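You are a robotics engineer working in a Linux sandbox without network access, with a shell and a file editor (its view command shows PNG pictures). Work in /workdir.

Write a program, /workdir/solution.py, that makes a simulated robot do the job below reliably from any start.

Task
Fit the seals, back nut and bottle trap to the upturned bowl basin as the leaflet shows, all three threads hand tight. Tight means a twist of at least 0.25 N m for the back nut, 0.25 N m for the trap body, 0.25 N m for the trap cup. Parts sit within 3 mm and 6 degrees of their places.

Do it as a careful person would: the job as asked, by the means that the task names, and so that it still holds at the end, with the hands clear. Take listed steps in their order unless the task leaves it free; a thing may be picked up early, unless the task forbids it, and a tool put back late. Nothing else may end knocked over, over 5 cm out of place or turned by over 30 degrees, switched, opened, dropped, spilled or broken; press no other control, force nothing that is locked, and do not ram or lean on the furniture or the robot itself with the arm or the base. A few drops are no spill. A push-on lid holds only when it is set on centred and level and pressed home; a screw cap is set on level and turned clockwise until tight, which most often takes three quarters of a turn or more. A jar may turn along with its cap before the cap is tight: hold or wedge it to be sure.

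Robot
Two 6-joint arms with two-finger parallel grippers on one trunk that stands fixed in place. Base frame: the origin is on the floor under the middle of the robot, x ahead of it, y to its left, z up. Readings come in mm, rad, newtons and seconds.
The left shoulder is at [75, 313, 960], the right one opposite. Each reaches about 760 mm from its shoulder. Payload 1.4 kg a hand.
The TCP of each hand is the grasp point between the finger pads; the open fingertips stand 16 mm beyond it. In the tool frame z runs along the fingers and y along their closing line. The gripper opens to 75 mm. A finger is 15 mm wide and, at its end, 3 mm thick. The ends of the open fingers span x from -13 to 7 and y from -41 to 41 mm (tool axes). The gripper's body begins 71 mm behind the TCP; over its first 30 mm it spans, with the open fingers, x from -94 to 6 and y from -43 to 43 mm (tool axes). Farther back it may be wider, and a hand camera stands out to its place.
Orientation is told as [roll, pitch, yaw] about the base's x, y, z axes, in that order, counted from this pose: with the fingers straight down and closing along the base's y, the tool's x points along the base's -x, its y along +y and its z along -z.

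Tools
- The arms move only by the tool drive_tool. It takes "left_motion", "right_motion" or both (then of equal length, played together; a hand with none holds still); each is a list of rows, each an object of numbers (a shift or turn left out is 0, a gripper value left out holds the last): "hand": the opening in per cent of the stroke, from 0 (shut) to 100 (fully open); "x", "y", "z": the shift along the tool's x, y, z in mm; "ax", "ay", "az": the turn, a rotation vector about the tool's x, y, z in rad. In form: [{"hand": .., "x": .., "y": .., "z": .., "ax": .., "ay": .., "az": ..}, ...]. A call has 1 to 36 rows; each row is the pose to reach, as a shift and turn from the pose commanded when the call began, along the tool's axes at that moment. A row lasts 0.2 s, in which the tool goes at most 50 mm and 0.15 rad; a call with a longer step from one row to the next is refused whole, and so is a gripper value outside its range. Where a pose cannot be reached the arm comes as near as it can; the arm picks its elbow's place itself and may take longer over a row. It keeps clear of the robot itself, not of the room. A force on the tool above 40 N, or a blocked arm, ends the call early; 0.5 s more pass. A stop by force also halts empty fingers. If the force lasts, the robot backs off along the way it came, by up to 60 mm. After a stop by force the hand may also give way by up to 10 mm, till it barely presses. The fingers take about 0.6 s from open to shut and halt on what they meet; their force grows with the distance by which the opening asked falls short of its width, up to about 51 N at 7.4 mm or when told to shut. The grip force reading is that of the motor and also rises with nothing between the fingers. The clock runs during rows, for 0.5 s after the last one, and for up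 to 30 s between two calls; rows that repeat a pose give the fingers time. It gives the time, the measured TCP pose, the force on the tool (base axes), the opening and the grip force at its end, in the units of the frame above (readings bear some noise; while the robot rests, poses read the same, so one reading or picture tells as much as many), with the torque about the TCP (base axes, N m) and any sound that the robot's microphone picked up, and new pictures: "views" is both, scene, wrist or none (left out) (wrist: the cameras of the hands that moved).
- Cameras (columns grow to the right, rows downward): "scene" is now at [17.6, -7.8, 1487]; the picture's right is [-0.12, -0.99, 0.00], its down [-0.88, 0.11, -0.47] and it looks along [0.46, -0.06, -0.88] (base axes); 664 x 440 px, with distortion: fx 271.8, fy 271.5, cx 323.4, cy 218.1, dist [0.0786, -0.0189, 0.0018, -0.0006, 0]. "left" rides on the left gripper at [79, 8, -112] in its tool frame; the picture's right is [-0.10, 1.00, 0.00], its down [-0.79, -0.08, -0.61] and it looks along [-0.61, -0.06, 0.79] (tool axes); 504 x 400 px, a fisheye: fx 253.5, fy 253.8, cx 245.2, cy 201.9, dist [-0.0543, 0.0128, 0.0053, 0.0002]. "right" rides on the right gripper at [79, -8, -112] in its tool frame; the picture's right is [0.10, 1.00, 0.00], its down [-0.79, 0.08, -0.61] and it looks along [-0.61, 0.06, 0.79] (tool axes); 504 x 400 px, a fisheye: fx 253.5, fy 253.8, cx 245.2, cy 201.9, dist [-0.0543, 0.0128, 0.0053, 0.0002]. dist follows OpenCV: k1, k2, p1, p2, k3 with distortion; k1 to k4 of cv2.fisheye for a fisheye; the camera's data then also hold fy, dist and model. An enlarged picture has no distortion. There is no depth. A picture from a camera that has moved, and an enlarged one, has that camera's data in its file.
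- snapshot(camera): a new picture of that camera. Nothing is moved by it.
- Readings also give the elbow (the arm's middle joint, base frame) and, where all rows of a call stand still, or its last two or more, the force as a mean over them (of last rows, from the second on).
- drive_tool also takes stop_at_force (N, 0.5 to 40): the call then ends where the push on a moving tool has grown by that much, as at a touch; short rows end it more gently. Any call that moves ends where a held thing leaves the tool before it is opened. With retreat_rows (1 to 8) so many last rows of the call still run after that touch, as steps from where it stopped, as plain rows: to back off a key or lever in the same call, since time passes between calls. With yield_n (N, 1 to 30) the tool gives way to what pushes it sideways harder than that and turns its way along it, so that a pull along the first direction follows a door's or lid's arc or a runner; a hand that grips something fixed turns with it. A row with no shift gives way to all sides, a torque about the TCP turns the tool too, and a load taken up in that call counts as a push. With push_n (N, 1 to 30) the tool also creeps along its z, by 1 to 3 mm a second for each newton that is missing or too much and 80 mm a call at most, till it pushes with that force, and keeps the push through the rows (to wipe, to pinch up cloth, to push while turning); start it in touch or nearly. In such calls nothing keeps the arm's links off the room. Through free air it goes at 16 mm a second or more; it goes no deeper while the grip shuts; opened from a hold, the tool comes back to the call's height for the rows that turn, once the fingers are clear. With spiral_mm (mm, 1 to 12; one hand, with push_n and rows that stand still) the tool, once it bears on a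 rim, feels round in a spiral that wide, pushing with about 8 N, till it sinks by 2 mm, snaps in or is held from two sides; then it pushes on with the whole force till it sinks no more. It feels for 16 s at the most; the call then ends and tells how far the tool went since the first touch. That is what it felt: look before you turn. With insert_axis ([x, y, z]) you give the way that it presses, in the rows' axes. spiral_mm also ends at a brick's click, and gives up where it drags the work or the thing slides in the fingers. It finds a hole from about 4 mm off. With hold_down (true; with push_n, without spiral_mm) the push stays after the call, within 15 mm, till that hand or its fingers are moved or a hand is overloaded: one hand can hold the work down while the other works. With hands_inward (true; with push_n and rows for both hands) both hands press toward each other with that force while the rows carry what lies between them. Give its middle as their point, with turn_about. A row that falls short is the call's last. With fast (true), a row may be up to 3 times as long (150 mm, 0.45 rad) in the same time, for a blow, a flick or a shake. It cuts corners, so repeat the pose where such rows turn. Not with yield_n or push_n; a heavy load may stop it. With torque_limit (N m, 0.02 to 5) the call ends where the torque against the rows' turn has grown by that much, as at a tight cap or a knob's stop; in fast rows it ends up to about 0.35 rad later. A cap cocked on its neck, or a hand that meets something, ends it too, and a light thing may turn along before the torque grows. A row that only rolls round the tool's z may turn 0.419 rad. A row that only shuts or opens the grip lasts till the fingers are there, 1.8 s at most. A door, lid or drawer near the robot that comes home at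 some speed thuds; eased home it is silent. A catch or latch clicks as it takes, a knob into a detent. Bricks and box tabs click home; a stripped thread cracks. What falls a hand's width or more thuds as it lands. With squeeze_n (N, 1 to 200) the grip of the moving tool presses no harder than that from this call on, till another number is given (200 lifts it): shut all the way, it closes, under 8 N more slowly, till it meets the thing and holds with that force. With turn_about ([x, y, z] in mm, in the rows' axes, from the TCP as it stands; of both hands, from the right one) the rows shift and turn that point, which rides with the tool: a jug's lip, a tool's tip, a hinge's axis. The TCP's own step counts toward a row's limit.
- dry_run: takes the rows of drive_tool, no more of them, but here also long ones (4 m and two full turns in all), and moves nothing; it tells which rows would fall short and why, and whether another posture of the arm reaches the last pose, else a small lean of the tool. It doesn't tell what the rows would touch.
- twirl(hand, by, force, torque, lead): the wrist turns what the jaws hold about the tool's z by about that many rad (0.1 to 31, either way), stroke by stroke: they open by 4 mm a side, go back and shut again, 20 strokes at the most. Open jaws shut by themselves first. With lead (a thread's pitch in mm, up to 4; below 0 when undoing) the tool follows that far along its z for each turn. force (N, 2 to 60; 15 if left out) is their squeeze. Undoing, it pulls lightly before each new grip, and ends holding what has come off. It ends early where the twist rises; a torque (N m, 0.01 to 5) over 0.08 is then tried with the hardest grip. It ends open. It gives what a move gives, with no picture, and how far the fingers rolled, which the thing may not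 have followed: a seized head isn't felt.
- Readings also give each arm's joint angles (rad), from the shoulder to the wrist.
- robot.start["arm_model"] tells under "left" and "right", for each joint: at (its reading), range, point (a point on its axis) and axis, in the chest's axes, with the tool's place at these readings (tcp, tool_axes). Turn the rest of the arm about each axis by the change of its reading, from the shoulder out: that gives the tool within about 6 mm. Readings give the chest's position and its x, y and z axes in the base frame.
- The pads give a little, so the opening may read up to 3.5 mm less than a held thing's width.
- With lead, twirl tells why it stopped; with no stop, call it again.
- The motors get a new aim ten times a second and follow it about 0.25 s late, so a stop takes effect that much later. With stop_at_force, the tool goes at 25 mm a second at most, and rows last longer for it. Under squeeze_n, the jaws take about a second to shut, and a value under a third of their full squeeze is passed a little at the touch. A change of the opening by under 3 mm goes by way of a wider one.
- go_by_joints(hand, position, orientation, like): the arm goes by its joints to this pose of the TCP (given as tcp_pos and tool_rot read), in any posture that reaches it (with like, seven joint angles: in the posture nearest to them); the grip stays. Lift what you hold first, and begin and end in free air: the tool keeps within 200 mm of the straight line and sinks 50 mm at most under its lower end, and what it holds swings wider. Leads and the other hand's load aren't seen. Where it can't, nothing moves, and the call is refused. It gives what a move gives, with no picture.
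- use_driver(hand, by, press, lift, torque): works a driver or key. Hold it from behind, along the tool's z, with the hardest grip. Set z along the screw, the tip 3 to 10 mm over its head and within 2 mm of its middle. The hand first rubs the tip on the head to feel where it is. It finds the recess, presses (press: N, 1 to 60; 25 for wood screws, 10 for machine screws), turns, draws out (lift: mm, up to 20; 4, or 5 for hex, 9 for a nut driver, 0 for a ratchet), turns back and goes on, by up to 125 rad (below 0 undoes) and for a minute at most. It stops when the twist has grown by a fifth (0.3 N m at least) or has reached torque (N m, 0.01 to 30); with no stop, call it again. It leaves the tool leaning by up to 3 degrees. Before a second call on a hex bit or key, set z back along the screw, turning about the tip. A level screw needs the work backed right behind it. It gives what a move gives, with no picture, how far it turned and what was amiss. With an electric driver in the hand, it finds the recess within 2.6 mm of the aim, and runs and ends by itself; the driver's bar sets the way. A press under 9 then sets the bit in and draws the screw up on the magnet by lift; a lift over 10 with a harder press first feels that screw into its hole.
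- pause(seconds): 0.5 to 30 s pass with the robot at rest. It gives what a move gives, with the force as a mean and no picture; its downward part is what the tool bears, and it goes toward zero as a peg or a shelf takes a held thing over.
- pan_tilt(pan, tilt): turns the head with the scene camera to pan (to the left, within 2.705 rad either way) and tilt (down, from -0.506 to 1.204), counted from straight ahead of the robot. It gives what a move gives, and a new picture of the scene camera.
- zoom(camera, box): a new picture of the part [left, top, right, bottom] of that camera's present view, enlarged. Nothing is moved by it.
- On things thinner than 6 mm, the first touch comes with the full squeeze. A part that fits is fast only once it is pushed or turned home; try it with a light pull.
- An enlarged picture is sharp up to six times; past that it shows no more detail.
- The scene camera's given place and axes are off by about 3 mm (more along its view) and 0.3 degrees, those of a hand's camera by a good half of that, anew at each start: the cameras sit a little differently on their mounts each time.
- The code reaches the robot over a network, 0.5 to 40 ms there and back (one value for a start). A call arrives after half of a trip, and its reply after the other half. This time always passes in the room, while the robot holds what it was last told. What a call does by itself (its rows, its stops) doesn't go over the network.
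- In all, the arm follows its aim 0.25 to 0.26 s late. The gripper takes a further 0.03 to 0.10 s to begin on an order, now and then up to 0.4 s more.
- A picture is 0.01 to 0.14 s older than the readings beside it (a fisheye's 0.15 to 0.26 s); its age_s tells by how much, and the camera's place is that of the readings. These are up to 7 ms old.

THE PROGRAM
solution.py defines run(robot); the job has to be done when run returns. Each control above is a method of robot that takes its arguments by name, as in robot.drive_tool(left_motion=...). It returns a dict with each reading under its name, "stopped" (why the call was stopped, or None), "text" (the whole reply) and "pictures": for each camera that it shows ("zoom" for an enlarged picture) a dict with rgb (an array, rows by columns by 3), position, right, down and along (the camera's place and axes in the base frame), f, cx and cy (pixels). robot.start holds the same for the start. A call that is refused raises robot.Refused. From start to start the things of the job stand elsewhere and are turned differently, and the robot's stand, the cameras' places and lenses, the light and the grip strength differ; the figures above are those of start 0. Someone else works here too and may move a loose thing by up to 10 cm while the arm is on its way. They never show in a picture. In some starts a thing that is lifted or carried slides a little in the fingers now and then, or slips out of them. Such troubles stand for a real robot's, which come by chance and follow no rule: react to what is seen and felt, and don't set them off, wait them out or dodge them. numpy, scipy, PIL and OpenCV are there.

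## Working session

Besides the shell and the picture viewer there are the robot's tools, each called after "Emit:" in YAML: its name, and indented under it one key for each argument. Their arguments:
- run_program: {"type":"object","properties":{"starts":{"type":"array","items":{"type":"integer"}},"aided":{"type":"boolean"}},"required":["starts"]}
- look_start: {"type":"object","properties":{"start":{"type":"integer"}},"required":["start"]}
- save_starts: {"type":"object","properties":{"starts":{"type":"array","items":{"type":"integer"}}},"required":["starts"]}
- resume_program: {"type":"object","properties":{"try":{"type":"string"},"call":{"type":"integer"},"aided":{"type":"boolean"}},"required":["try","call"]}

Start 0 reads:
t: 0.0
left_tcp_pos: [234.1, 493.9, 993.0]
left_tool_rot: [0.01, 0.005, 0.007]
left_force: [0.5, 0.2, 0.1]
left_ft_torque: [0.03, 0.0, -0.01]
left_gripper_width: 75.3
left_finger_force: 0.1
left_joint angles: [-0.721, 0.073, 0.0, 1.7, 1.367, 1.581, -0.714]
left_elbow: [92.0, 326.5, 1222.3]
right_tcp_pos: [265.8, -69.1, 977.3]
right_tool_rot: [0.0, -0.011, 0.007]
right_force: [0.4, -0.5, 0.2]
right_ft_torque: [0.0, 0.03, -0.01]
right_gripper_width: 75.1
right_finger_force: 0.0
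right_joint angles: [0.75, 0.253, 0.0, 1.548, 1.332, 1.578, 0.742]
right_elbow: [123.4, -239.4, 1216.7]
chest position: [-0.0, -0.0, 960.0]
chest axes: [[1.0, -0.0004, 0.0], [0.0004, 1.0, 0.0], [0.0, 0.0, 1.0]]
head pan, tilt: [-0.122, 1.086]
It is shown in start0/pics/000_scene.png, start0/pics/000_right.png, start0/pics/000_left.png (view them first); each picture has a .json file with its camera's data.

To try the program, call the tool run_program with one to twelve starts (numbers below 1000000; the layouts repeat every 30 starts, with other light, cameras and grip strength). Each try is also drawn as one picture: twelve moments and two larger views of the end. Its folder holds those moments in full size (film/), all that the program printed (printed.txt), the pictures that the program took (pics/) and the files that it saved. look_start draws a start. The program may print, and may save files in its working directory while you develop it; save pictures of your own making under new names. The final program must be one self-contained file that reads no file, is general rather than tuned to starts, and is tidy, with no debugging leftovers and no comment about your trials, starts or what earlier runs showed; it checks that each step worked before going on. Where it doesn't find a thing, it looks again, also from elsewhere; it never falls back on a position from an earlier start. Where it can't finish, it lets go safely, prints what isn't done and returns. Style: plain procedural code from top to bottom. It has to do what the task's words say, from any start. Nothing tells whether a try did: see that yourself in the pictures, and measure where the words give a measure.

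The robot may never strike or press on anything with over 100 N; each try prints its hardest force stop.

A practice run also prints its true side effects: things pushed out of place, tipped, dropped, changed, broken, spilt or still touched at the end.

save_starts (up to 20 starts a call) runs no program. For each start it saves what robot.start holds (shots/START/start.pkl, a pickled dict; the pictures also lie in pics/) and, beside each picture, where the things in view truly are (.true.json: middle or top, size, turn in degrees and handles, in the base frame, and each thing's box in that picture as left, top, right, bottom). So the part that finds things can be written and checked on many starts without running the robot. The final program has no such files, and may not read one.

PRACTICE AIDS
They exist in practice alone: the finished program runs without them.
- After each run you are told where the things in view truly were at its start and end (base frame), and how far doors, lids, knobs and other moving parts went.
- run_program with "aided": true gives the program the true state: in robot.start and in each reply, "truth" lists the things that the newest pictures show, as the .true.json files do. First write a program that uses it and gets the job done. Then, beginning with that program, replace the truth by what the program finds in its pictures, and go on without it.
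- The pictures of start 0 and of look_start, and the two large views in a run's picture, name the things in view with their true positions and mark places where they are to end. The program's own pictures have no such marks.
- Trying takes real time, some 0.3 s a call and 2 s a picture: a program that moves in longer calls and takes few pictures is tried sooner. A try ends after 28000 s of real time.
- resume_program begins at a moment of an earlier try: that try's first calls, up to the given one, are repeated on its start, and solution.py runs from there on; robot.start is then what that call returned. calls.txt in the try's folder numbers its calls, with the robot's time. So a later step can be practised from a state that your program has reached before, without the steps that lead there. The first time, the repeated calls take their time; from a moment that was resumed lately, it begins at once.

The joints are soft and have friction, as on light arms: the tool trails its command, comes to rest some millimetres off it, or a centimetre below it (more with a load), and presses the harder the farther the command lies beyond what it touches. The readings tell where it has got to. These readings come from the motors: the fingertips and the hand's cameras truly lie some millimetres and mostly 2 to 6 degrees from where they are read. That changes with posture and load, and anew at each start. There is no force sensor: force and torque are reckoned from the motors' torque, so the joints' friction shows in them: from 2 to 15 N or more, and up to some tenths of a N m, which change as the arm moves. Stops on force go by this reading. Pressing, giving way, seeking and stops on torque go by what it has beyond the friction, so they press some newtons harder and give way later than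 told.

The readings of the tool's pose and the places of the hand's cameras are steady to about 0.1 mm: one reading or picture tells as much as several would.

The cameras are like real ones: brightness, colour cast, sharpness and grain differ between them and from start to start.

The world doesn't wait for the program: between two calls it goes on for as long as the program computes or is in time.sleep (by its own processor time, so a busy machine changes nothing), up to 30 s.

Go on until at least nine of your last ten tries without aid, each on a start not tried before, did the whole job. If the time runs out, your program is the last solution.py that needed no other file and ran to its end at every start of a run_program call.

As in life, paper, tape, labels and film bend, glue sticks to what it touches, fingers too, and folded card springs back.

```bash
cd /workdir; ls -laR . | head -50; nproc; free -g; python3 -V; pip list 2>/dev/null
```

```text
.:
total 16
drwxr-xr-x  4 agent agent 4096 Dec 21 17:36 .
drwxr-xr-x 22 root  root  4096 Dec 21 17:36 ..
drwxr-xr-x  2 agent agent 4096 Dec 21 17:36 pics
drwxr-xr-x  3 agent agent 4096 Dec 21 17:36 start0

./pics:
total 8
drwxr-xr-x 2 agent agent 4096 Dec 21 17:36 .
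drwxr-xr-x 4 agent agent 4096 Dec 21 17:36 ..

./start0:
total 12
drwxr-xr-x 3 agent agent 4096 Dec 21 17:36 .
drwxr-xr-x 4 agent agent 4096 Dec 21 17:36 ..
drwxr-xr-x 2 agent agent 4096 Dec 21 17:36 pics

./start0/pics:
total 856
drwxr-xr-x 2 agent agent   4096 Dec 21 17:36 .
drwxr-xr-x 3 agent agent   4096 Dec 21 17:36 ..
-rw-r--r-- 1 agent agent    272 Jan  1  1970 000_left.json
-rw-r--r-- 1 agent agent 249453 Jan  1  1970 000_left.png
-rw-r--r-- 1 agent agent    272 Jan  1  1970 000_right.json
-rw-r--r-- 1 agent agent 245379 Jan  1  1970 000_right.png
-rw-r--r-- 1 agent agent    273 Jan  1  1970 000_scene.json
-rw-r--r-- 1 agent agent 356819 Jan  1  1970 000_scene.png
2
               total        used        free      shared  buff/cache   available
Mem:               3           0           3           0           0           3
Swap:              0           0           0
Python 3.13.15
```

View /workdir/start0/pics/000_scene.png

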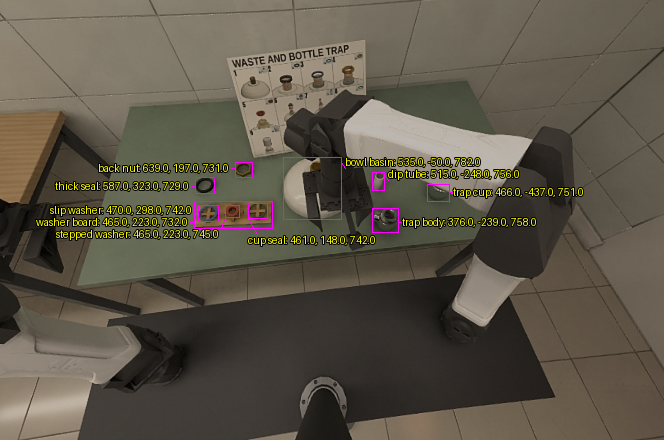

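View /workdir/start0/pics/000_right.png

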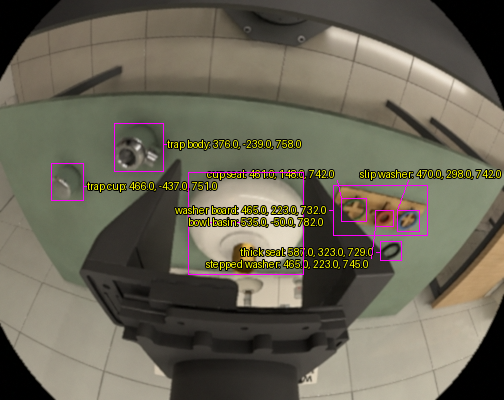

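View /workdir/start0/pics/000_left.png

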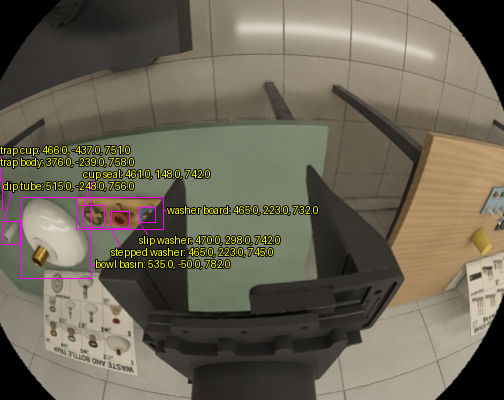

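```bash
cd /workdir; for f in start0/pics/*.json; do echo $f; cat $f; echo; done; python3 -c "
import numpy, scipy, cv2, PIL; print(numpy.__version__, scipy.__version__, cv2.__version__, PIL.__version__)
import pkgutil; print([m.name for m in pkgutil.iter_modules() if 'site-packages' in str(m.module_finder)])"
```

```text
start0/pics/000_left.json
{"position": [154.8, 499.9, 1105.3], "right": [0.0892, 0.996, 0.0087], "down": [0.7913, -0.0761, 0.6066], "along": [0.6049, -0.0471, -0.7949], "f": 253.5, "cx": 245.2, "cy": 201.9, "fy": 253.8, "dist": [-0.0543, 0.0128, 0.0053, 0.0002], "model": "fisheye", "age_s": 0.202}
start0/pics/000_right.json
{"position": [185.3, -78.1, 1088.4], "right": [-0.1068, 0.9942, -0.0017], "down": [0.7804, 0.0848, 0.6194], "along": [0.616, 0.0649, -0.7851], "f": 253.5, "cx": 245.2, "cy": 201.9, "fy": 253.8, "dist": [-0.0543, 0.0128, 0.0053, 0.0002], "model": "fisheye", "age_s": 0.224}
start0/pics/000_scene.json
{"position": [17.6, -7.8, 1487.0], "right": [-0.1222, -0.9925, 0.0], "down": [-0.8778, 0.1081, -0.4666], "along": [0.4631, -0.057, -0.8845], "f": 271.8, "cx": 323.4, "cy": 218.1, "fy": 271.5, "dist": [0.0786, -0.0189, 0.0018, -0.0006, 0], "model": "radial", "age_s": 0.054}
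2.3.5 1.16.1 4.12.0 12.3.0
['OpenGL', 'PIL', 'absl', 'etils', 'fsspec', 'glfw', 'importlib_resources', 'mujoco', 'numpy', 'scipy', 'typing_extensions', 'zipp']
```

Emit:
save_starts:
  starts: [0,1,2,3,4,5,6,7,8,9,10,11,12,13,14,15,16,17,18,19]

```text
shots/0: start.pkl, pics/000_scene.true.json, pics/000_right.true.json, pics/000_left.true.json
shots/1: start.pkl, pics/000_scene.true.json, pics/000_right.true.json, pics/000_left.true.json
shots/2: start.pkl, pics/000_scene.true.json, pics/000_right.true.json, pics/000_left.true.json
shots/3: start.pkl, pics/000_scene.true.json, pics/000_right.true.json, pics/000_left.true.json
shots/4: start.pkl, pics/000_scene.true.json, pics/000_right.true.json, pics/000_left.true.json
shots/5: start.pkl, pics/000_scene.true.json, pics/000_right.true.json, pics/000_left.true.json
shots/6: start.pkl, pics/000_scene.true.json, pics/000_right.true.json, pics/000_left.true.json
shots/7: start.pkl, pics/000_scene.true.json, pics/000_right.true.json, pics/000_left.true.json
shots/8: start.pkl, pics/000_scene.true.json, pics/000_right.true.json, pics/000_left.true.json
shots/9: start.pkl, pics/000_scene.true.json, pics/000_right.true.json, pics/000_left.true.json
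shots/10: start.pkl, pics/000_scene.true.json, pics/000_right.true.json, pics/000_left.true.json
shots/11: start.pkl, pics/000_scene.true.json, pics/000_right.true.json, pics/000_left.true.json
shots/12: start.pkl, pics/000_scene.true.json, pics/000_right.true.json, pics/000_left.true.json
shots/13: start.pkl, pics/000_scene.true.json, pics/000_right.true.json, pics/000_left.true.json
shots/14: start.pkl, pics/000_scene.true.json, pics/000_right.true.json, pics/000_left.true.json
shots/15: start.pkl, pics/000_scene.true.json, pics/000_right.true.json, pics/000_left.true.json
shots/16: start.pkl, pics/000_scene.true.json, pics/000_right.true.json, pics/000_left.true.json
shots/17: start.pkl, pics/000_scene.true.json, pics/000_right.true.json, pics/000_left.true.json
shots/18: start.pkl, pics/000_scene.true.json, pics/000_right.true.json, pics/000_left.true.json
shots/19: start.pkl, pics/000_scene.true.json, pics/000_right.true.json, pics/000_left.true.json
```

```bash
cd /workdir; cat shots/0/pics/000_scene.true.json; echo; python3 -c "
import pickle
s=pickle.load(open('shots/0/start.pkl','rb'))
for k,v in s.items():
    if k=='pictures':
        for c,p in v.items(): print(c,{a:(b if a!='rgb' else b.shape) for a,b in p.items()})
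    else: print(k,repr(v))
"
```

```text
{"time_s": 0.0, "things": [{"name": "thick seal", "centre": [587.0, 323.0, 729.0], "size": [57.0, 57.0, 9.0], "yaw": 126.0, "tilt": 0, "foot_top_z": [725.0, 734.0], "box": [195, 177, 214, 193]}, {"name": "slip washer", "centre": [470.0, 298.0, 742.0], "size": [57.0, 57.0, 4.0], "yaw": -93.0, "tilt": 0, "foot_top_z": [740.0, 744.0], "box": [198, 205, 218, 221]}, {"name": "stepped washer", "centre": [465.0, 223.0, 745.0], "size": [41.0, 41.0, 11.0], "yaw": -93.0, "tilt": 0, "foot_top_z": [740.0, 751.0], "box": [225, 205, 239, 217]}, {"name": "dip tube", "centre": [515.0, -248.0, 756.0], "size": [29.0, 29.0, 62.0], "yaw": 88.0, "tilt": 0, "foot_top_z": [725.0, 787.0], "box": [372, 172, 384, 190]}, {"name": "cup seal", "centre": [461.0, 148.0, 742.0], "size": [55.0, 55.0, 4.0], "yaw": -93.0, "tilt": 0, "foot_top_z": [740.0, 744.0], "box": [248, 203, 267, 218]}, {"name": "back nut", "centre": [639.0, 197.0, 731.0], "size": [51.0, 59.0, 12.0], "yaw": 86.0, "tilt": 0, "foot_top_z": [725.0, 737.0], "box": [235, 162, 252, 177]}, {"name": "trap body", "centre": [376.0, -239.0, 758.0], "size": [55.0, 68.0, 66.0], "yaw": -27.0, "tilt": 0, "foot_top_z": [725.0, 791.0], "box": [372, 208, 398, 232]}, {"name": "trap cup", "centre": [466.0, -437.0, 751.0], "size": [57.0, 57.0, 53.0], "yaw": 5.0, "tilt": 0, "foot_top_z": [725.0, 778.0], "box": [427, 184, 449, 201]}, {"name": "bowl basin", "centre": [535.0, -50.0, 782.0], "size": [236.0, 236.0, 114.0], "yaw": -90.0, "tilt": 0, "foot_top_z": [725.0, 839.0], "box": [283, 157, 341, 219]}, {"name": "washer board", "centre": [465.0, 223.0, 732.0], "size": [234.0, 80.0, 15.0], "yaw": -93.0, "tilt": 0, "foot_top_z": [725.0, 740.0], "box": [194, 201, 272, 228]}]}
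stopped None
text 't: 0.0\nleft_tcp_pos: [234.1, 493.9, 993.0]\nleft_tool_rot: [0.01, 0.005, 0.007]\nleft_force: [0.5, 0.2, 0.1]\nleft_ft_torque: [0.03, 0.0, -0.01]\nleft_gripper_width: 75.3\nleft_finger_force: 0.1\nleft_joint angles: [-0.721, 0.073, 0.0, 1.7, 1.367, 1.581, -0.714]\nleft_elbow: [92.0, 326.5, 1222.3]\nright_tcp_pos: [265.8, -69.1, 977.3]\nright_tool_rot: [0.0, -0.011, 0.007]\nright_force: [0.4, -0.5, 0.2]\nright_ft_torque: [0.0, 0.03, -0.01]\nright_gripper_width: 75.1\nright_finger_force: 0.0\nright_joint angles: [0.75, 0.253, 0.0, 1.548, 1.332, 1.578, 0.742]\nright_elbow: [123.4, -239.4, 1216.7]\nchest position: [-0.0, -0.0, 960.0]\nchest axes: [[1.0, -0.0004, 0.0], [0.0004, 1.0, 0.0], [0.0, 0.0, 1.0]]\nhead pan, tilt: [-0.122, 1.086]'
t 0.0
left_tcp_pos [234.1, 493.9, 993.0]
left_tool_rot [0.01, 0.005, 0.007]
left_force [0.5, 0.2, 0.1]
left_ft_torque [0.03, 0.0, -0.01]
left_gripper_width 75.3
left_finger_force 0.1
left_joint angles [-0.721, 0.073, 0.0, 1.7, 1.367, 1.581, -0.714]
left_elbow [92.0, 326.5, 1222.3]
right_tcp_pos [265.8, -69.1, 977.3]
right_tool_rot [0.0, -0.011, 0.007]
right_force [0.4, -0.5, 0.2]
right_ft_torque [0.0, 0.03, -0.01]
right_gripper_width 75.1
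right_finger_force 0.0
right_joint angles [0.75, 0.253, 0.0, 1.548, 1.332, 1.578, 0.742]
right_elbow [123.4, -239.4, 1216.7]
chest position [-0.0, -0.0, 960.0]
chest axes [[1.0, -0.0004, 0.0], [0.0004, 1.0, 0.0], [0.0, 0.0, 1.0]]
head pan, tilt [-0.122, 1.086]
scene {'position': array([  17.6,   -7.8, 1487. ]), 'right': array([-0.1222, -0.9925,  0.    ]), 'down': array([-0.8778,  0.1081, -0.4666]), 'along': array([ 0.4631, -0.057 , -0.8845]), 'f': 271.8, 'cx': 323.4, 'cy': 218.1, 'fy': 271.5, 'dist': array([ 0.0786, -0.0189,  0.0018, -0.0006,  0.    ]), 'model': 'radial', 'age_s': 0.054, 'rgb': (440, 664, 3)}
right {'position': array([ 185.3,  -78.1, 1088.4]), 'right': array([-0.1068,  0.9942, -0.0017]), 'down': array([0.7804, 0.0848, 0.6194]), 'along': array([ 0.616 ,  0.0649, -0.7851]), 'f': 253.5, 'cx': 245.2, 'cy': 201.9, 'fy': 253.8, 'dist': array([-0.0543,  0.0128,  0.0053,  0.0002]), 'model': 'fisheye', 'age_s': 0.224, 'rgb': (400, 504, 3)}
left {'position': array([ 154.8,  499.9, 1105.3]), 'right': array([0.0892, 0.996 , 0.0087]), 'down': array([ 0.7913, -0.0761,  0.6066]), 'along': array([ 0.6049, -0.0471, -0.7949]), 'f': 253.5, 'cx': 245.2, 'cy': 201.9, 'fy': 253.8, 'dist': array([-0.0543,  0.0128,  0.0053,  0.0002]), 'model': 'fisheye', 'age_s': 0.202, 'rgb': (400, 504, 3)}
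arm_model {'left': {'at': [-0.721, 0.07243, 0.0, 1.69925, 1.36642, 1.58179, -0.71349], 'range': [[-2.58309, 3.01942], [-1.53589, 2.05949], [0.0, 0.0], [0.03491, 3.05433], [-1.53589, 1.53589], [0.03491, 3.10669], [-2.05949, 2.05949]], 'point': [[60.0, 300.0, -40.9], [75.0, 313.2, 0.0], [75.0, 313.2, 0.0], [89.4, 325.8, 263.3], [278.7, 492.2, 273.2], [308.5, 518.5, 199.4], [278.7, 492.8, 163.9]], 'axis': [[0.0, 0.0, -1.0], [-0.6602, 0.7511, 0.0], [0.0, 0.0, 0.0], [-0.6602, 0.7511, 0.0], [-0.6602, 0.7511, 0.0], [0.7511, 0.6602, 0.0035], [0.0046, -0.0105, 0.9999]], 'slides': [False, False, False, False, False, False, False], 'tcp': [234.1, 493.8, 33.1], 'tool_axes': [[-1.0, -0.0076, 0.0045], [-0.0076, 0.9999, 0.0106], [-0.0046, 0.0105, -0.9999]]}, 'right': {'at': [0.75049, 0.25377, 0.0, 1.54741, 1.33204, 1.57813, 0.74211], 'range': [[-2.58309, 3.01942], [-1.53589, 2.05949], [0.0, 0.0], [0.03491, 3.05433], [-1.53589, 1.53589], [0.03491, 3.10669], [-2.05949, 2.05949]], 'point': [[60.0, -300.0, -40.9], [74.6, -286.3, 0.0], [74.6, -286.3, 0.0], [123.1, -241.2, 255.5], [307.5, -69.1, 258.0], [336.9, -41.8, 184.4], [308.4, -68.7, 148.7]], 'axis': [[0.0, 0.0, 1.0], [-0.682, 0.7314, 0.0], [0.0, 0.0, 0.0], [-0.682, 0.7314, 0.0], [-0.682, 0.7314, 0.0], [-0.7314, -0.6819, -0.0084], [0.0111, 0.0004, -0.9999]], 'slides': [False, False, False, False, False, False, False], 'tcp': [265.9, -69.0, 17.3], 'tool_axes': [[-0.9999, -0.0083, -0.0111], [-0.0083, 1.0, 0.0003], [0.0111, 0.0004, -0.9999]]}}
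```

Emit:
save_starts:
  starts: [20,21,22,23,24,25,26,27,28,29]

```text
shots/20: start.pkl, pics/000_scene.true.json, pics/000_right.true.json, pics/000_left.true.json
shots/21: start.pkl, pics/000_scene.true.json, pics/000_right.true.json, pics/000_left.true.json
shots/22: start.pkl, pics/000_scene.true.json, pics/000_right.true.json, pics/000_left.true.json
shots/23: start.pkl, pics/000_scene.true.json, pics/000_right.true.json, pics/000_left.true.json
shots/24: start.pkl, pics/000_scene.true.json, pics/000_right.true.json, pics/000_left.true.json
shots/25: start.pkl, pics/000_scene.true.json, pics/000_right.true.json, pics/000_left.true.json
shots/26: start.pkl, pics/000_scene.true.json, pics/000_right.true.json, pics/000_left.true.json
shots/27: start.pkl, pics/000_scene.true.json, pics/000_right.true.json, pics/000_left.true.json
shots/28: start.pkl, pics/000_scene.true.json, pics/000_right.true.json, pics/000_left.true.json
shots/29: start.pkl, pics/000_scene.true.json, pics/000_right.true.json, pics/000_left.true.json
```

```bash
cd /workdir; python3 -c "
import json,pickle,numpy as np
from PIL import Image
for s in range(30):
    d={}
    for c in ['scene','left','right']:
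        for t in json.load(open(f'shots/{s}/pics/000_{c}.true.json'))['things']: d[t['name']]=t
    st=pickle.load(open(f'shots/{s}/start.pkl','rb'))
    print(s, st['left_tcp_pos'], st['right_tcp_pos'], st['head pan, tilt'], st['chest position'], st['chest axes'][0])
    print('    ', '; '.join(f\"{k}:{[int(x) for x in v['centre']]}@{int(v['yaw'])}\" for k,v in sorted(d.items())))
    if s<30: print('     sizes', [ [int(x) for x in v['size']] for k,v in sorted(d.items())])
for k in range(5):
    im=Image.new('RGB',(664*3,440*2))
    for i in range(6):
        st=pickle.load(open(f'shots/{k*6+i}/start.pkl','rb'))
        im.paste(Image.fromarray(st['pictures']['scene']['rgb']),(664*(i%3),440*(i//3)))
    im.save(f'pics/sheet{k}.png')
"
```

```text
0 [234.1, 493.9, 993.0] [265.8, -69.1, 977.3] [-0.122, 1.086] [-0.0, -0.0, 960.0] [1.0, -0.0004, 0.0]
     back nut:[639, 197, 731]@86; bowl basin:[535, -50, 782]@-90; cup seal:[461, 148, 742]@-93; dip tube:[515, -248, 756]@88; slip washer:[470, 298, 742]@-93; stepped washer:[465, 223, 745]@-93; thick seal:[587, 323, 729]@126; trap body:[376, -239, 758]@-27; trap cup:[466, -437, 751]@5; washer board:[465, 223, 732]@-93
     sizes [[51, 59, 12], [236, 236, 114], [55, 55, 4], [29, 29, 62], [57, 57, 4], [41, 41, 11], [57, 57, 9], [55, 68, 66], [57, 57, 53], [234, 80, 15]]
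1 [267.0, 456.9, 973.8] [258.3, -466.3, 998.0] [0.054, 1.201] [-0.0, -0.2, 959.9] [1.0, -0.0004, 0.0]
     back nut:[355, -138, 731]@-86; cup seal:[464, 102, 742]@-80; dip tube:[648, -455, 756]@-11; slip washer:[438, 249, 742]@-80; stepped washer:[451, 175, 745]@-80; thick seal:[693, 251, 729]@141; trap body:[461, -448, 758]@115; trap cup:[578, -390, 751]@-117; washer board:[451, 175, 732]@-80
     sizes [[51, 59, 12], [55, 55, 4], [29, 29, 62], [57, 57, 4], [41, 41, 11], [57, 57, 9], [55, 68, 66], [57, 57, 53], [234, 80, 15]]
2 [286.9, 422.6, 973.0] [231.6, -499.6, 974.2] [-0.38, 1.038] [-0.1, 0.2, 959.9] [1.0, -0.0004, 0.0]
     back nut:[597, 13, 731]@-120; cup seal:[419, 43, 742]@-96; dip tube:[491, -416, 756]@-31; slip washer:[435, 193, 742]@-96; stepped washer:[427, 118, 745]@-96; thick seal:[550, 207, 729]@109; trap body:[488, -611, 758]@56; trap cup:[751, -444, 751]@53; washer board:[427, 118, 732]@-96
     sizes [[51, 59, 12], [55, 55, 4], [29, 29, 62], [57, 57, 4], [41, 41, 11], [57, 57, 9], [55, 68, 66], [57, 57, 53], [234, 80, 15]]
3 [296.6, 155.6, 975.8] [317.8, -101.9, 976.9] [-0.072, 1.028] [-0.0, -0.1, 960.0] [1.0, -0.0004, 0.0]
     back nut:[623, 81, 731]@-108; bowl basin:[535, -100, 782]@-90; cup seal:[492, 80, 742]@-90; dip tube:[531, -361, 756]@-78; slip washer:[493, 230, 742]@-90; stepped washer:[493, 155, 745]@-90; thick seal:[363, 267, 729]@111; trap body:[607, -295, 758]@-173; trap cup:[463, -281, 751]@127; washer board:[493, 155, 732]@-90
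     sizes [[51, 59, 12], [236, 236, 114], [55, 55, 4], [29, 29, 62], [57, 57, 4], [41, 41, 11], [57, 57, 9], [55, 68, 66], [57, 57, 53], [234, 80, 15]]
4 [256.3, 469.5, 974.3] [302.1, -139.3, 976.0] [-0.216, 0.988] [-0.0, 0.0, 959.9] [1.0, -0.0004, 0.0]
     back nut:[632, 125, 731]@-50; bowl basin:[535, -100, 782]@-90; cup seal:[481, 136, 742]@-53; dip tube:[546, -258, 756]@0; slip washer:[390, 255, 742]@-53; stepped washer:[436, 195, 745]@-53; thick seal:[613, 222, 729]@76; trap body:[484, -354, 758]@-1; trap cup:[350, -338, 751]@154; washer board:[436, 195, 732]@-53
     sizes [[51, 59, 12], [236, 236, 114], [55, 55, 4], [29, 29, 62], [57, 57, 4], [41, 41, 11], [57, 57, 9], [55, 68, 66], [57, 57, 53], [234, 80, 15]]
5 [306.5, 128.3, 976.6] [313.3, -109.4, 976.8] [-0.028, 1.002] [-0.1, 0.0, 959.8] [1.0, -0.0004, 0.0]
     back nut:[695, 235, 731]@-53; bowl basin:[535, -100, 782]@-90; cup seal:[442, 163, 742]@-106; dip tube:[426, -409, 756]@-120; slip washer:[482, 308, 742]@-106; stepped washer:[462, 235, 745]@-106; thick seal:[631, 121, 729]@-105; trap body:[527, -301, 758]@-174; trap cup:[393, -306, 751]@68; washer board:[462, 235, 732]@-106
     sizes [[51, 59, 12], [236, 236, 114], [55, 55, 4], [29, 29, 62], [57, 57, 4], [41, 41, 11], [57, 57, 9], [55, 68, 66], [57, 57, 53], [234, 80, 15]]
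6 [286.5, 427.3, 973.5] [279.0, -183.1, 1016.9] [-0.312, 1.166] [0.2, -0.0, 960.1] [1.0, -0.0004, 0.0]
     back nut:[562, 218, 731]@82; bowl basin:[585, -150, 782]@-90; cup seal:[459, 45, 742]@-93; dip tube:[437, -342, 756]@-98; slip washer:[467, 194, 742]@-93; stepped washer:[463, 119, 745]@-93; thick seal:[647, 118, 729]@129; trap body:[428, -545, 758]@-10; trap cup:[678, -361, 751]@64; washer board:[463, 119, 732]@-93
     sizes [[51, 59, 12], [236, 236, 114], [55, 55, 4], [29, 29, 62], [57, 57, 4], [41, 41, 11], [57, 57, 9], [55, 68, 66], [57, 57, 53], [234, 80, 15]]
7 [235.1, 491.6, 993.8] [264.1, -60.1, 976.8] [0.037, 0.983] [0.1, -0.0, 959.9] [1.0, -0.0004, 0.0]
     back nut:[376, 229, 731]@11; bowl basin:[535, -50, 782]@-90; cup seal:[478, 158, 742]@-86; dip tube:[364, -259, 756]@67; slip washer:[469, 308, 742]@-86; stepped washer:[473, 233, 745]@-86; thick seal:[674, 319, 729]@10; trap body:[578, -234, 758]@170; trap cup:[571, -371, 751]@-106; washer board:[473, 233, 732]@-86
     sizes [[51, 59, 12], [236, 236, 114], [55, 55, 4], [29, 29, 62], [57, 57, 4], [41, 41, 11], [57, 57, 9], [55, 68, 66], [57, 57, 53], [234, 80, 15]]
8 [341.0, 199.8, 976.4] [318.8, -99.6, 977.0] [-0.209, 1.019] [-0.1, -0.1, 959.9] [1.0, -0.0004, 0.0]
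     back nut:[438, 223, 731]@-127; bowl basin:[585, -100, 782]@-90; cup seal:[541, 162, 742]@-103; dip tube:[438, -467, 756]@45; slip washer:[575, 309, 742]@-103; stepped washer:[558, 236, 745]@-103; thick seal:[715, 174, 729]@-74; trap body:[479, -330, 758]@71; trap cup:[621, -327, 751]@-42; washer board:[558, 236, 732]@-103
     sizes [[51, 59, 12], [236, 236, 114], [55, 55, 4], [29, 29, 62], [57, 57, 4], [41, 41, 11], [57, 57, 9], [55, 68, 66], [57, 57, 53], [234, 80, 15]]
9 [273.4, 447.0, 974.5] [248.6, -474.7, 1004.7] [-0.442, 1.201] [0.3, -0.1, 960.1] [1.0, -0.0004, 0.0]
     back nut:[614, 79, 731]@-143; cup seal:[492, 3, 742]@-89; dip tube:[507, -568, 756]@143; slip washer:[489, 153, 742]@-89; stepped washer:[491, 78, 745]@-89; thick seal:[373, 169, 729]@-126; trap body:[355, -216, 758]@115; trap cup:[578, -478, 751]@-13
     sizes [[51, 59, 12], [55, 55, 4], [29, 29, 62], [57, 57, 4], [41, 41, 11], [57, 57, 9], [55, 68, 66], [57, 57, 53]]
10 [313.2, 111.2, 978.6] [333.5, -210.6, 976.1] [-0.246, 1.061] [0.1, 0.1, 959.9] [1.0, -0.0004, 0.0]
     back nut:[669, 86, 731]@125; bowl basin:[535, -150, 782]@-90; cup seal:[380, 37, 742]@-84; dip tube:[566, -576, 756]@-81; slip washer:[364, 186, 742]@-84; stepped washer:[372, 112, 745]@-84; thick seal:[557, 237, 729]@-32; trap body:[541, -482, 758]@88; trap cup:[637, -430, 751]@104; washer board:[372, 112, 732]@-84
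     sizes [[51, 59, 12], [236, 236, 114], [55, 55, 4], [29, 29, 62], [57, 57, 4], [41, 41, 11], [57, 57, 9], [55, 68, 66], [57, 57, 53], [234, 80, 15]]
11 [314.9, 103.3, 977.0] [281.2, -180.1, 1007.8] [-0.178, 1.0] [0.0, -0.1, 960.1] [1.0, -0.0004, 0.0]
     back nut:[677, 207, 731]@101; bowl basin:[535, -200, 782]@-90; cup seal:[437, -20, 742]@-84; dip tube:[459, -481, 756]@158; slip washer:[423, 129, 742]@-84; stepped washer:[430, 54, 745]@-84; thick seal:[541, 290, 729]@5; trap body:[524, -373, 758]@-111; trap cup:[622, -389, 751]@131; washer board:[430, 54, 732]@-84
     sizes [[51, 59, 12], [236, 236, 114], [55, 55, 4], [29, 29, 62], [57, 57, 4], [41, 41, 11], [57, 57, 9], [55, 68, 66], [57, 57, 53], [234, 80, 15]]
12 [263.9, 460.6, 1016.3] [304.5, -133.6, 1008.3] [-0.054, 1.037] [0.1, -0.0, 959.9] [1.0, -0.0004, 0.0]
     back nut:[384, 177, 731]@134; bowl basin:[535, -100, 782]@-90; cup seal:[499, 151, 742]@-85; dip tube:[497, -279, 756]@85; slip washer:[487, 300, 742]@-85; stepped washer:[493, 225, 745]@-85; thick seal:[370, 80, 729]@-21; trap body:[453, -368, 758]@40; trap cup:[483, -482, 751]@-38; washer board:[493, 225, 732]@-85
     sizes [[51, 59, 12], [236, 236, 114], [55, 55, 4], [29, 29, 62], [57, 57, 4], [41, 41, 11], [57, 57, 9], [55, 68, 66], [57, 57, 53], [234, 80, 15]]
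13 [217.5, 509.8, 1005.8] [295.0, -404.0, 973.7] [0.26, 1.114] [0.2, 0.0, 960.0] [1.0, -0.0004, 0.0]
     back nut:[749, 221, 731]@-75; cup seal:[535, 220, 742]@-123; dip tube:[483, -125, 756]@-80; slip washer:[617, 346, 742]@-123; stepped washer:[576, 283, 745]@-123; thick seal:[502, 477, 729]@-97; trap body:[548, -247, 758]@109; trap cup:[699, -193, 751]@17
     sizes [[51, 59, 12], [55, 55, 4], [29, 29, 62], [57, 57, 4], [41, 41, 11], [57, 57, 9], [55, 68, 66], [57, 57, 53]]
14 [261.5, 459.7, 973.3] [293.1, -158.2, 975.8] [-0.258, 1.037] [-0.0, -0.2, 960.0] [1.0, -0.0004, 0.0]
     back nut:[711, 217, 731]@2; bowl basin:[585, -150, 782]@-90; cup seal:[532, 48, 742]@-100; dip tube:[662, -445, 756]@115; slip washer:[558, 196, 742]@-100; stepped washer:[545, 122, 745]@-100; thick seal:[515, 323, 729]@-178; trap body:[587, -355, 758]@115; trap cup:[471, -381, 751]@179; washer board:[545, 122, 732]@-100
     sizes [[51, 59, 12], [236, 236, 114], [55, 55, 4], [29, 29, 62], [57, 57, 4], [41, 41, 11], [57, 57, 9], [55, 68, 66], [57, 57, 53], [234, 80, 15]]
15 [308.7, 124.1, 976.9] [314.6, -106.3, 977.4] [-0.049, 0.986] [-0.0, -0.0, 960.0] [1.0, 0.0, 0.0]
     back nut:[564, 130, 731]@3; bowl basin:[535, -50, 782]@-90; cup seal:[408, 178, 742]@-87; dip tube:[437, -289, 756]@164; slip washer:[399, 327, 742]@-87; stepped washer:[404, 252, 745]@-87; thick seal:[678, 241, 729]@-136; trap body:[518, -419, 758]@37; trap cup:[510, -279, 751]@-100; washer board:[404, 252, 732]@-87
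     sizes [[51, 59, 12], [236, 236, 114], [55, 55, 4], [29, 29, 62], [57, 57, 4], [41, 41, 11], [57, 57, 9], [55, 68, 66], [57, 57, 53], [234, 80, 15]]
16 [241.4, 487.9, 1016.8] [317.0, -97.8, 977.2] [0.145, 1.031] [0.1, 0.1, 960.0] [1.0, 0.0, 0.0]
     back nut:[703, 131, 731]@137; bowl basin:[535, -100, 782]@-90; cup seal:[558, 175, 742]@-71; dip tube:[517, -273, 756]@97; slip washer:[510, 317, 742]@-71; stepped washer:[534, 246, 745]@-71; thick seal:[374, 316, 729]@14; trap body:[437, -323, 758]@180; trap cup:[366, -189, 751]@-105
     sizes [[51, 59, 12], [236, 236, 114], [55, 55, 4], [29, 29, 62], [57, 57, 4], [41, 41, 11], [57, 57, 9], [55, 68, 66], [57, 57, 53]]
17 [247.9, 480.4, 1011.1] [314.5, -111.7, 977.1] [0.103, 1.082] [0.0, -0.1, 960.0] [1.0, -0.0004, 0.0]
     back nut:[590, 195, 731]@-63; bowl basin:[535, -50, 782]@-90; cup seal:[443, 177, 742]@-98; dip tube:[502, -290, 756]@68; slip washer:[465, 325, 742]@-98; stepped washer:[454, 251, 745]@-98; thick seal:[763, 285, 729]@71; trap body:[409, -413, 758]@-105; trap cup:[588, -274, 751]@-66; washer board:[454, 251, 732]@-98
     sizes [[51, 59, 12], [236, 236, 114], [55, 55, 4], [29, 29, 62], [57, 57, 4], [41, 41, 11], [57, 57, 9], [55, 68, 66], [57, 57, 53], [234, 80, 15]]
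18 [323.5, 226.4, 976.2] [266.4, -56.2, 976.6] [-0.009, 1.044] [0.1, -0.1, 960.1] [1.0, -0.0004, 0.0]
     back nut:[630, 307, 731]@53; bowl basin:[535, 0, 782]@-90; cup seal:[487, 221, 742]@-84; dip tube:[470, -193, 756]@-174; slip washer:[470, 370, 742]@-84; stepped washer:[478, 296, 745]@-84; thick seal:[359, 186, 729]@-170; trap body:[384, -227, 758]@65; trap cup:[528, -313, 751]@-117; washer board:[478, 296, 732]@-84
     sizes [[51, 59, 12], [236, 236, 114], [55, 55, 4], [29, 29, 62], [57, 57, 4], [41, 41, 11], [57, 57, 9], [55, 68, 66], [57, 57, 53], [234, 80, 15]]
19 [271.8, 446.8, 973.0] [254.2, -477.4, 973.7] [0.091, 1.054] [-0.0, 0.0, 960.1] [1.0, -0.0004, 0.0]
     back nut:[355, -16, 731]@150; cup seal:[494, 63, 742]@-96; dip tube:[654, -325, 756]@-148; slip washer:[508, 212, 742]@-96; stepped washer:[501, 137, 745]@-96; thick seal:[665, 129, 729]@-163; trap body:[546, -368, 758]@-51; trap cup:[594, -539, 751]@-151
     sizes [[51, 59, 12], [55, 55, 4], [29, 29, 62], [57, 57, 4], [41, 41, 11], [57, 57, 9], [55, 68, 66], [57, 57, 53]]
20 [262.3, 464.3, 973.4] [317.1, -103.5, 976.7] [-0.141, 0.953] [-0.1, -0.0, 960.0] [1.0, -0.0004, 0.0]
     back nut:[649, 346, 731]@22; bowl basin:[535, -50, 782]@-90; cup seal:[457, 141, 742]@-81; dip tube:[379, -276, 756]@68; slip washer:[435, 290, 742]@-81; stepped washer:[446, 216, 745]@-81; thick seal:[669, 122, 729]@-80; trap body:[383, -411, 758]@44; trap cup:[468, -308, 751]@-27; washer board:[446, 216, 732]@-81
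     sizes [[51, 59, 12], [236, 236, 114], [55, 55, 4], [29, 29, 62], [57, 57, 4], [41, 41, 11], [57, 57, 9], [55, 68, 66], [57, 57, 53], [234, 80, 15]]
21 [286.3, 172.5, 1020.9] [308.8, -121.0, 977.3] [-0.246, 1.031] [0.1, -0.1, 960.0] [1.0, -0.0004, 0.0]
     back nut:[351, 32, 731]@-84; bowl basin:[535, -100, 782]@-90; cup seal:[464, 161, 742]@-77; dip tube:[419, -545, 756]@-176; slip washer:[430, 307, 742]@-77; stepped washer:[447, 234, 745]@-77; thick seal:[603, 182, 729]@122; trap body:[560, -347, 758]@81; trap cup:[389, -367, 751]@-112; washer board:[447, 234, 732]@-77
     sizes [[51, 59, 12], [236, 236, 114], [55, 55, 4], [29, 29, 62], [57, 57, 4], [41, 41, 11], [57, 57, 9], [55, 68, 66], [57, 57, 53], [234, 80, 15]]
22 [242.8, 486.1, 974.2] [267.1, -79.4, 1024.7] [0.035, 0.934] [-0.1, 0.0, 960.1] [1.0, -0.0004, 0.0]
     back nut:[529, 227, 731]@-8; bowl basin:[535, -50, 782]@-90; cup seal:[390, 173, 742]@-102; dip tube:[561, -263, 756]@-142; slip washer:[420, 320, 742]@-102; stepped washer:[405, 247, 745]@-102; thick seal:[606, 168, 729]@-91; trap body:[481, -237, 758]@171; trap cup:[461, -462, 751]@143; washer board:[405, 247, 732]@-102
     sizes [[51, 59, 12], [236, 236, 114], [55, 55, 4], [29, 29, 62], [57, 57, 4], [41, 41, 11], [57, 57, 9], [55, 68, 66], [57, 57, 53], [234, 80, 15]]
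23 [295.9, 151.4, 977.2] [309.9, -119.3, 977.0] [-0.073, 1.033] [0.1, 0.0, 960.0] [1.0, -0.0004, 0.0]
     back nut:[633, 174, 731]@158; bowl basin:[535, -100, 782]@-90; cup seal:[373, 123, 742]@-93; dip tube:[545, -485, 756]@-133; slip washer:[381, 273, 742]@-93; stepped washer:[377, 198, 745]@-93; thick seal:[504, 275, 729]@87; trap body:[462, -308, 758]@-76; trap cup:[626, -298, 751]@-127; washer board:[377, 198, 732]@-93
     sizes [[51, 59, 12], [236, 236, 114], [55, 55, 4], [29, 29, 62], [57, 57, 4], [41, 41, 11], [57, 57, 9], [55, 68, 66], [57, 57, 53], [234, 80, 15]]
24 [310.3, 119.7, 977.3] [247.3, -112.8, 1029.8] [-0.15, 1.019] [-0.1, -0.0, 959.8] [1.0, -0.0004, 0.0]
     back nut:[545, 132, 731]@-12; bowl basin:[535, -100, 782]@-90; cup seal:[441, 138, 742]@-72; dip tube:[680, -308, 756]@-86; slip washer:[395, 280, 742]@-72; stepped washer:[418, 209, 745]@-72; thick seal:[639, 74, 729]@6; trap body:[423, -328, 758]@-140; trap cup:[459, -477, 751]@-65; washer board:[418, 209, 732]@-72
     sizes [[51, 59, 12], [236, 236, 114], [55, 55, 4], [29, 29, 62], [57, 57, 4], [41, 41, 11], [57, 57, 9], [55, 68, 66], [57, 57, 53], [234, 80, 15]]
25 [302.6, 389.2, 974.8] [321.2, -300.3, 976.5] [-0.281, 1.133] [-0.0, -0.0, 959.8] [1.0, -0.0004, 0.0]
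     back nut:[677, 179, 731]@175; bowl basin:[535, -200, 782]@-90; cup seal:[472, -14, 742]@-90; dip tube:[546, -431, 756]@33; slip washer:[473, 136, 742]@-90; stepped washer:[473, 61, 745]@-90; thick seal:[370, -16, 729]@-42; trap body:[529, -630, 758]@-103; trap cup:[353, -443, 751]@170; washer board:[473, 61, 732]@-90
     sizes [[51, 59, 12], [236, 236, 114], [55, 55, 4], [29, 29, 62], [57, 57, 4], [41, 41, 11], [57, 57, 9], [55, 68, 66], [57, 57, 53], [234, 80, 15]]
26 [266.2, 453.7, 992.6] [312.8, -110.9, 977.1] [-0.068, 1.047] [0.0, 0.1, 960.0] [1.0, -0.0004, 0.0]
     back nut:[358, -158, 731]@-65; bowl basin:[535, -100, 782]@-90; cup seal:[446, 129, 742]@-69; dip tube:[490, -278, 756]@9; slip washer:[392, 269, 742]@-69; stepped washer:[419, 199, 745]@-69; thick seal:[582, 129, 729]@-167; trap body:[500, -438, 758]@48; trap cup:[565, -306, 751]@-71; washer board:[419, 199, 732]@-69
     sizes [[51, 59, 12], [236, 236, 114], [55, 55, 4], [29, 29, 62], [57, 57, 4], [41, 41, 11], [57, 57, 9], [55, 68, 66], [57, 57, 53], [234, 80, 15]]
27 [238.8, 487.7, 993.6] [281.0, -431.4, 975.3] [-0.136, 0.895] [-0.0, 0.0, 960.0] [1.0, -0.0004, 0.0]
     back nut:[580, 159, 731]@-61; cup seal:[442, 153, 742]@-96; dip tube:[373, -360, 756]@-44; slip washer:[458, 302, 742]@-96; stepped washer:[450, 228, 745]@-96; thick seal:[562, 283, 729]@-18; trap body:[494, -265, 758]@63; trap cup:[491, -439, 751]@113; washer board:[450, 228, 732]@-96
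     sizes [[51, 59, 12], [55, 55, 4], [29, 29, 62], [57, 57, 4], [41, 41, 11], [57, 57, 9], [55, 68, 66], [57, 57, 53], [234, 80, 15]]
28 [311.8, 239.3, 976.3] [293.4, -408.2, 973.6] [-0.024, 0.986] [0.0, 0.2, 959.9] [1.0, -0.0004, 0.0]
     back nut:[416, -6, 731]@-77; bowl basin:[585, 0, 782]@-90; cup seal:[481, 262, 742]@-111; dip tube:[512, -188, 756]@109; slip washer:[535, 402, 742]@-111; stepped washer:[508, 332, 745]@-111; thick seal:[688, 350, 729]@-81; trap body:[497, -266, 758]@125; trap cup:[717, -215, 751]@121; washer board:[508, 332, 732]@-111
     sizes [[51, 59, 12], [236, 236, 114], [55, 55, 4], [29, 29, 62], [57, 57, 4], [41, 41, 11], [57, 57, 9], [55, 68, 66], [57, 57, 53], [234, 80, 15]]
29 [341.7, 247.4, 1004.5] [266.6, -78.6, 1024.9] [0.223, 1.077] [0.1, -0.1, 960.0] [1.0, 0.0, 0.0]
     back nut:[284, 37, 731]@126; bowl basin:[520, 25, 782]@-45; cup seal:[316, 149, 742]@-46; dip tube:[358, -77, 756]@-135; slip washer:[212, 258, 742]@-46; stepped washer:[264, 204, 745]@-46; thick seal:[412, 195, 729]@-64; trap body:[699, -133, 758]@-178; trap cup:[684, -262, 751]@-130; washer board:[264, 204, 732]@-46
     sizes [[51, 59, 12], [236, 236, 114], [55, 55, 4], [29, 29, 62], [57, 57, 4], [41, 41, 11], [57, 57, 9], [55, 68, 66], [57, 57, 53], [234, 80, 15]]
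```

View /workdir/pics/sheet0.png

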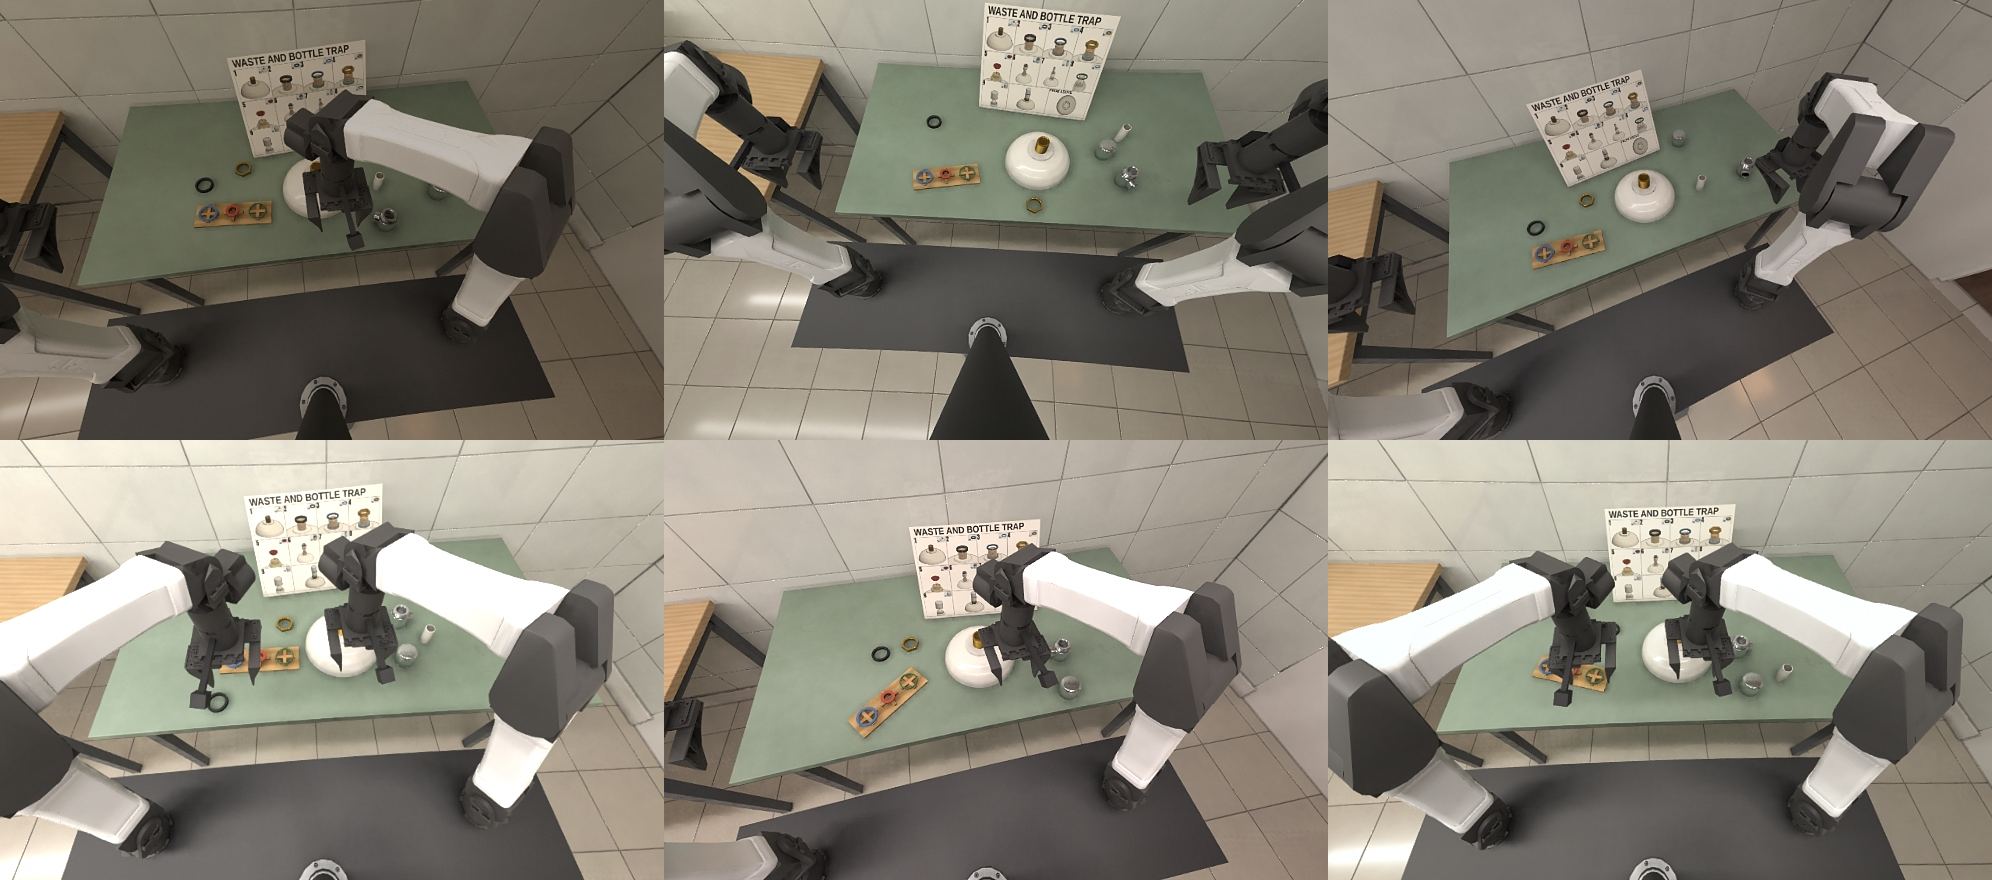

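```bash
cd /workdir; cat > solution.py <<'EOF'
import numpy as np, cv2
from PIL import Image
def proj(p, cam):
    R=np.array([cam['right'],cam['down'],cam['along']])
    q=R@(np.array(p,float)-cam['position'])
    K=np.array([[cam['f'],0,cam['cx']],[0,cam['fy'],cam['cy']],[0,0,1]])
    return cv2.projectPoints(q[None],np.zeros(3),np.zeros(3),K,np.array(cam['dist']))[0].ravel()
def run(robot):
    cam=robot.start['pictures']['scene']
    def z(name,box):
        r=robot.zoom(camera='scene',box=[int(b) for b in box])
        p=r['pictures']['zoom']
        print(name,box,{k:(v if k!='rgb' else v.shape) for k,v in p.items()})
        Image.fromarray(p['rgb']).save(f'z_{name}.png')
        return r
    r=z('leaflet',[305,0,465,125])
    print(r)
    z('l1',[312,10,392,65]); z('l2',[380,15,460,75]); z('l3',[310,45,390,115]); z('l4',[370,55,450,125])
    for t in robot.start['truth']:
        print(t)
    z('basin',[335,122,412,195])
    z('board',[243,150,323,200])
    z('trap',[420,118,490,200])
    z('nut',[345,185,395,225])
    z('seal',[245,102,295,142])
EOF
```

```text
(no output)
```

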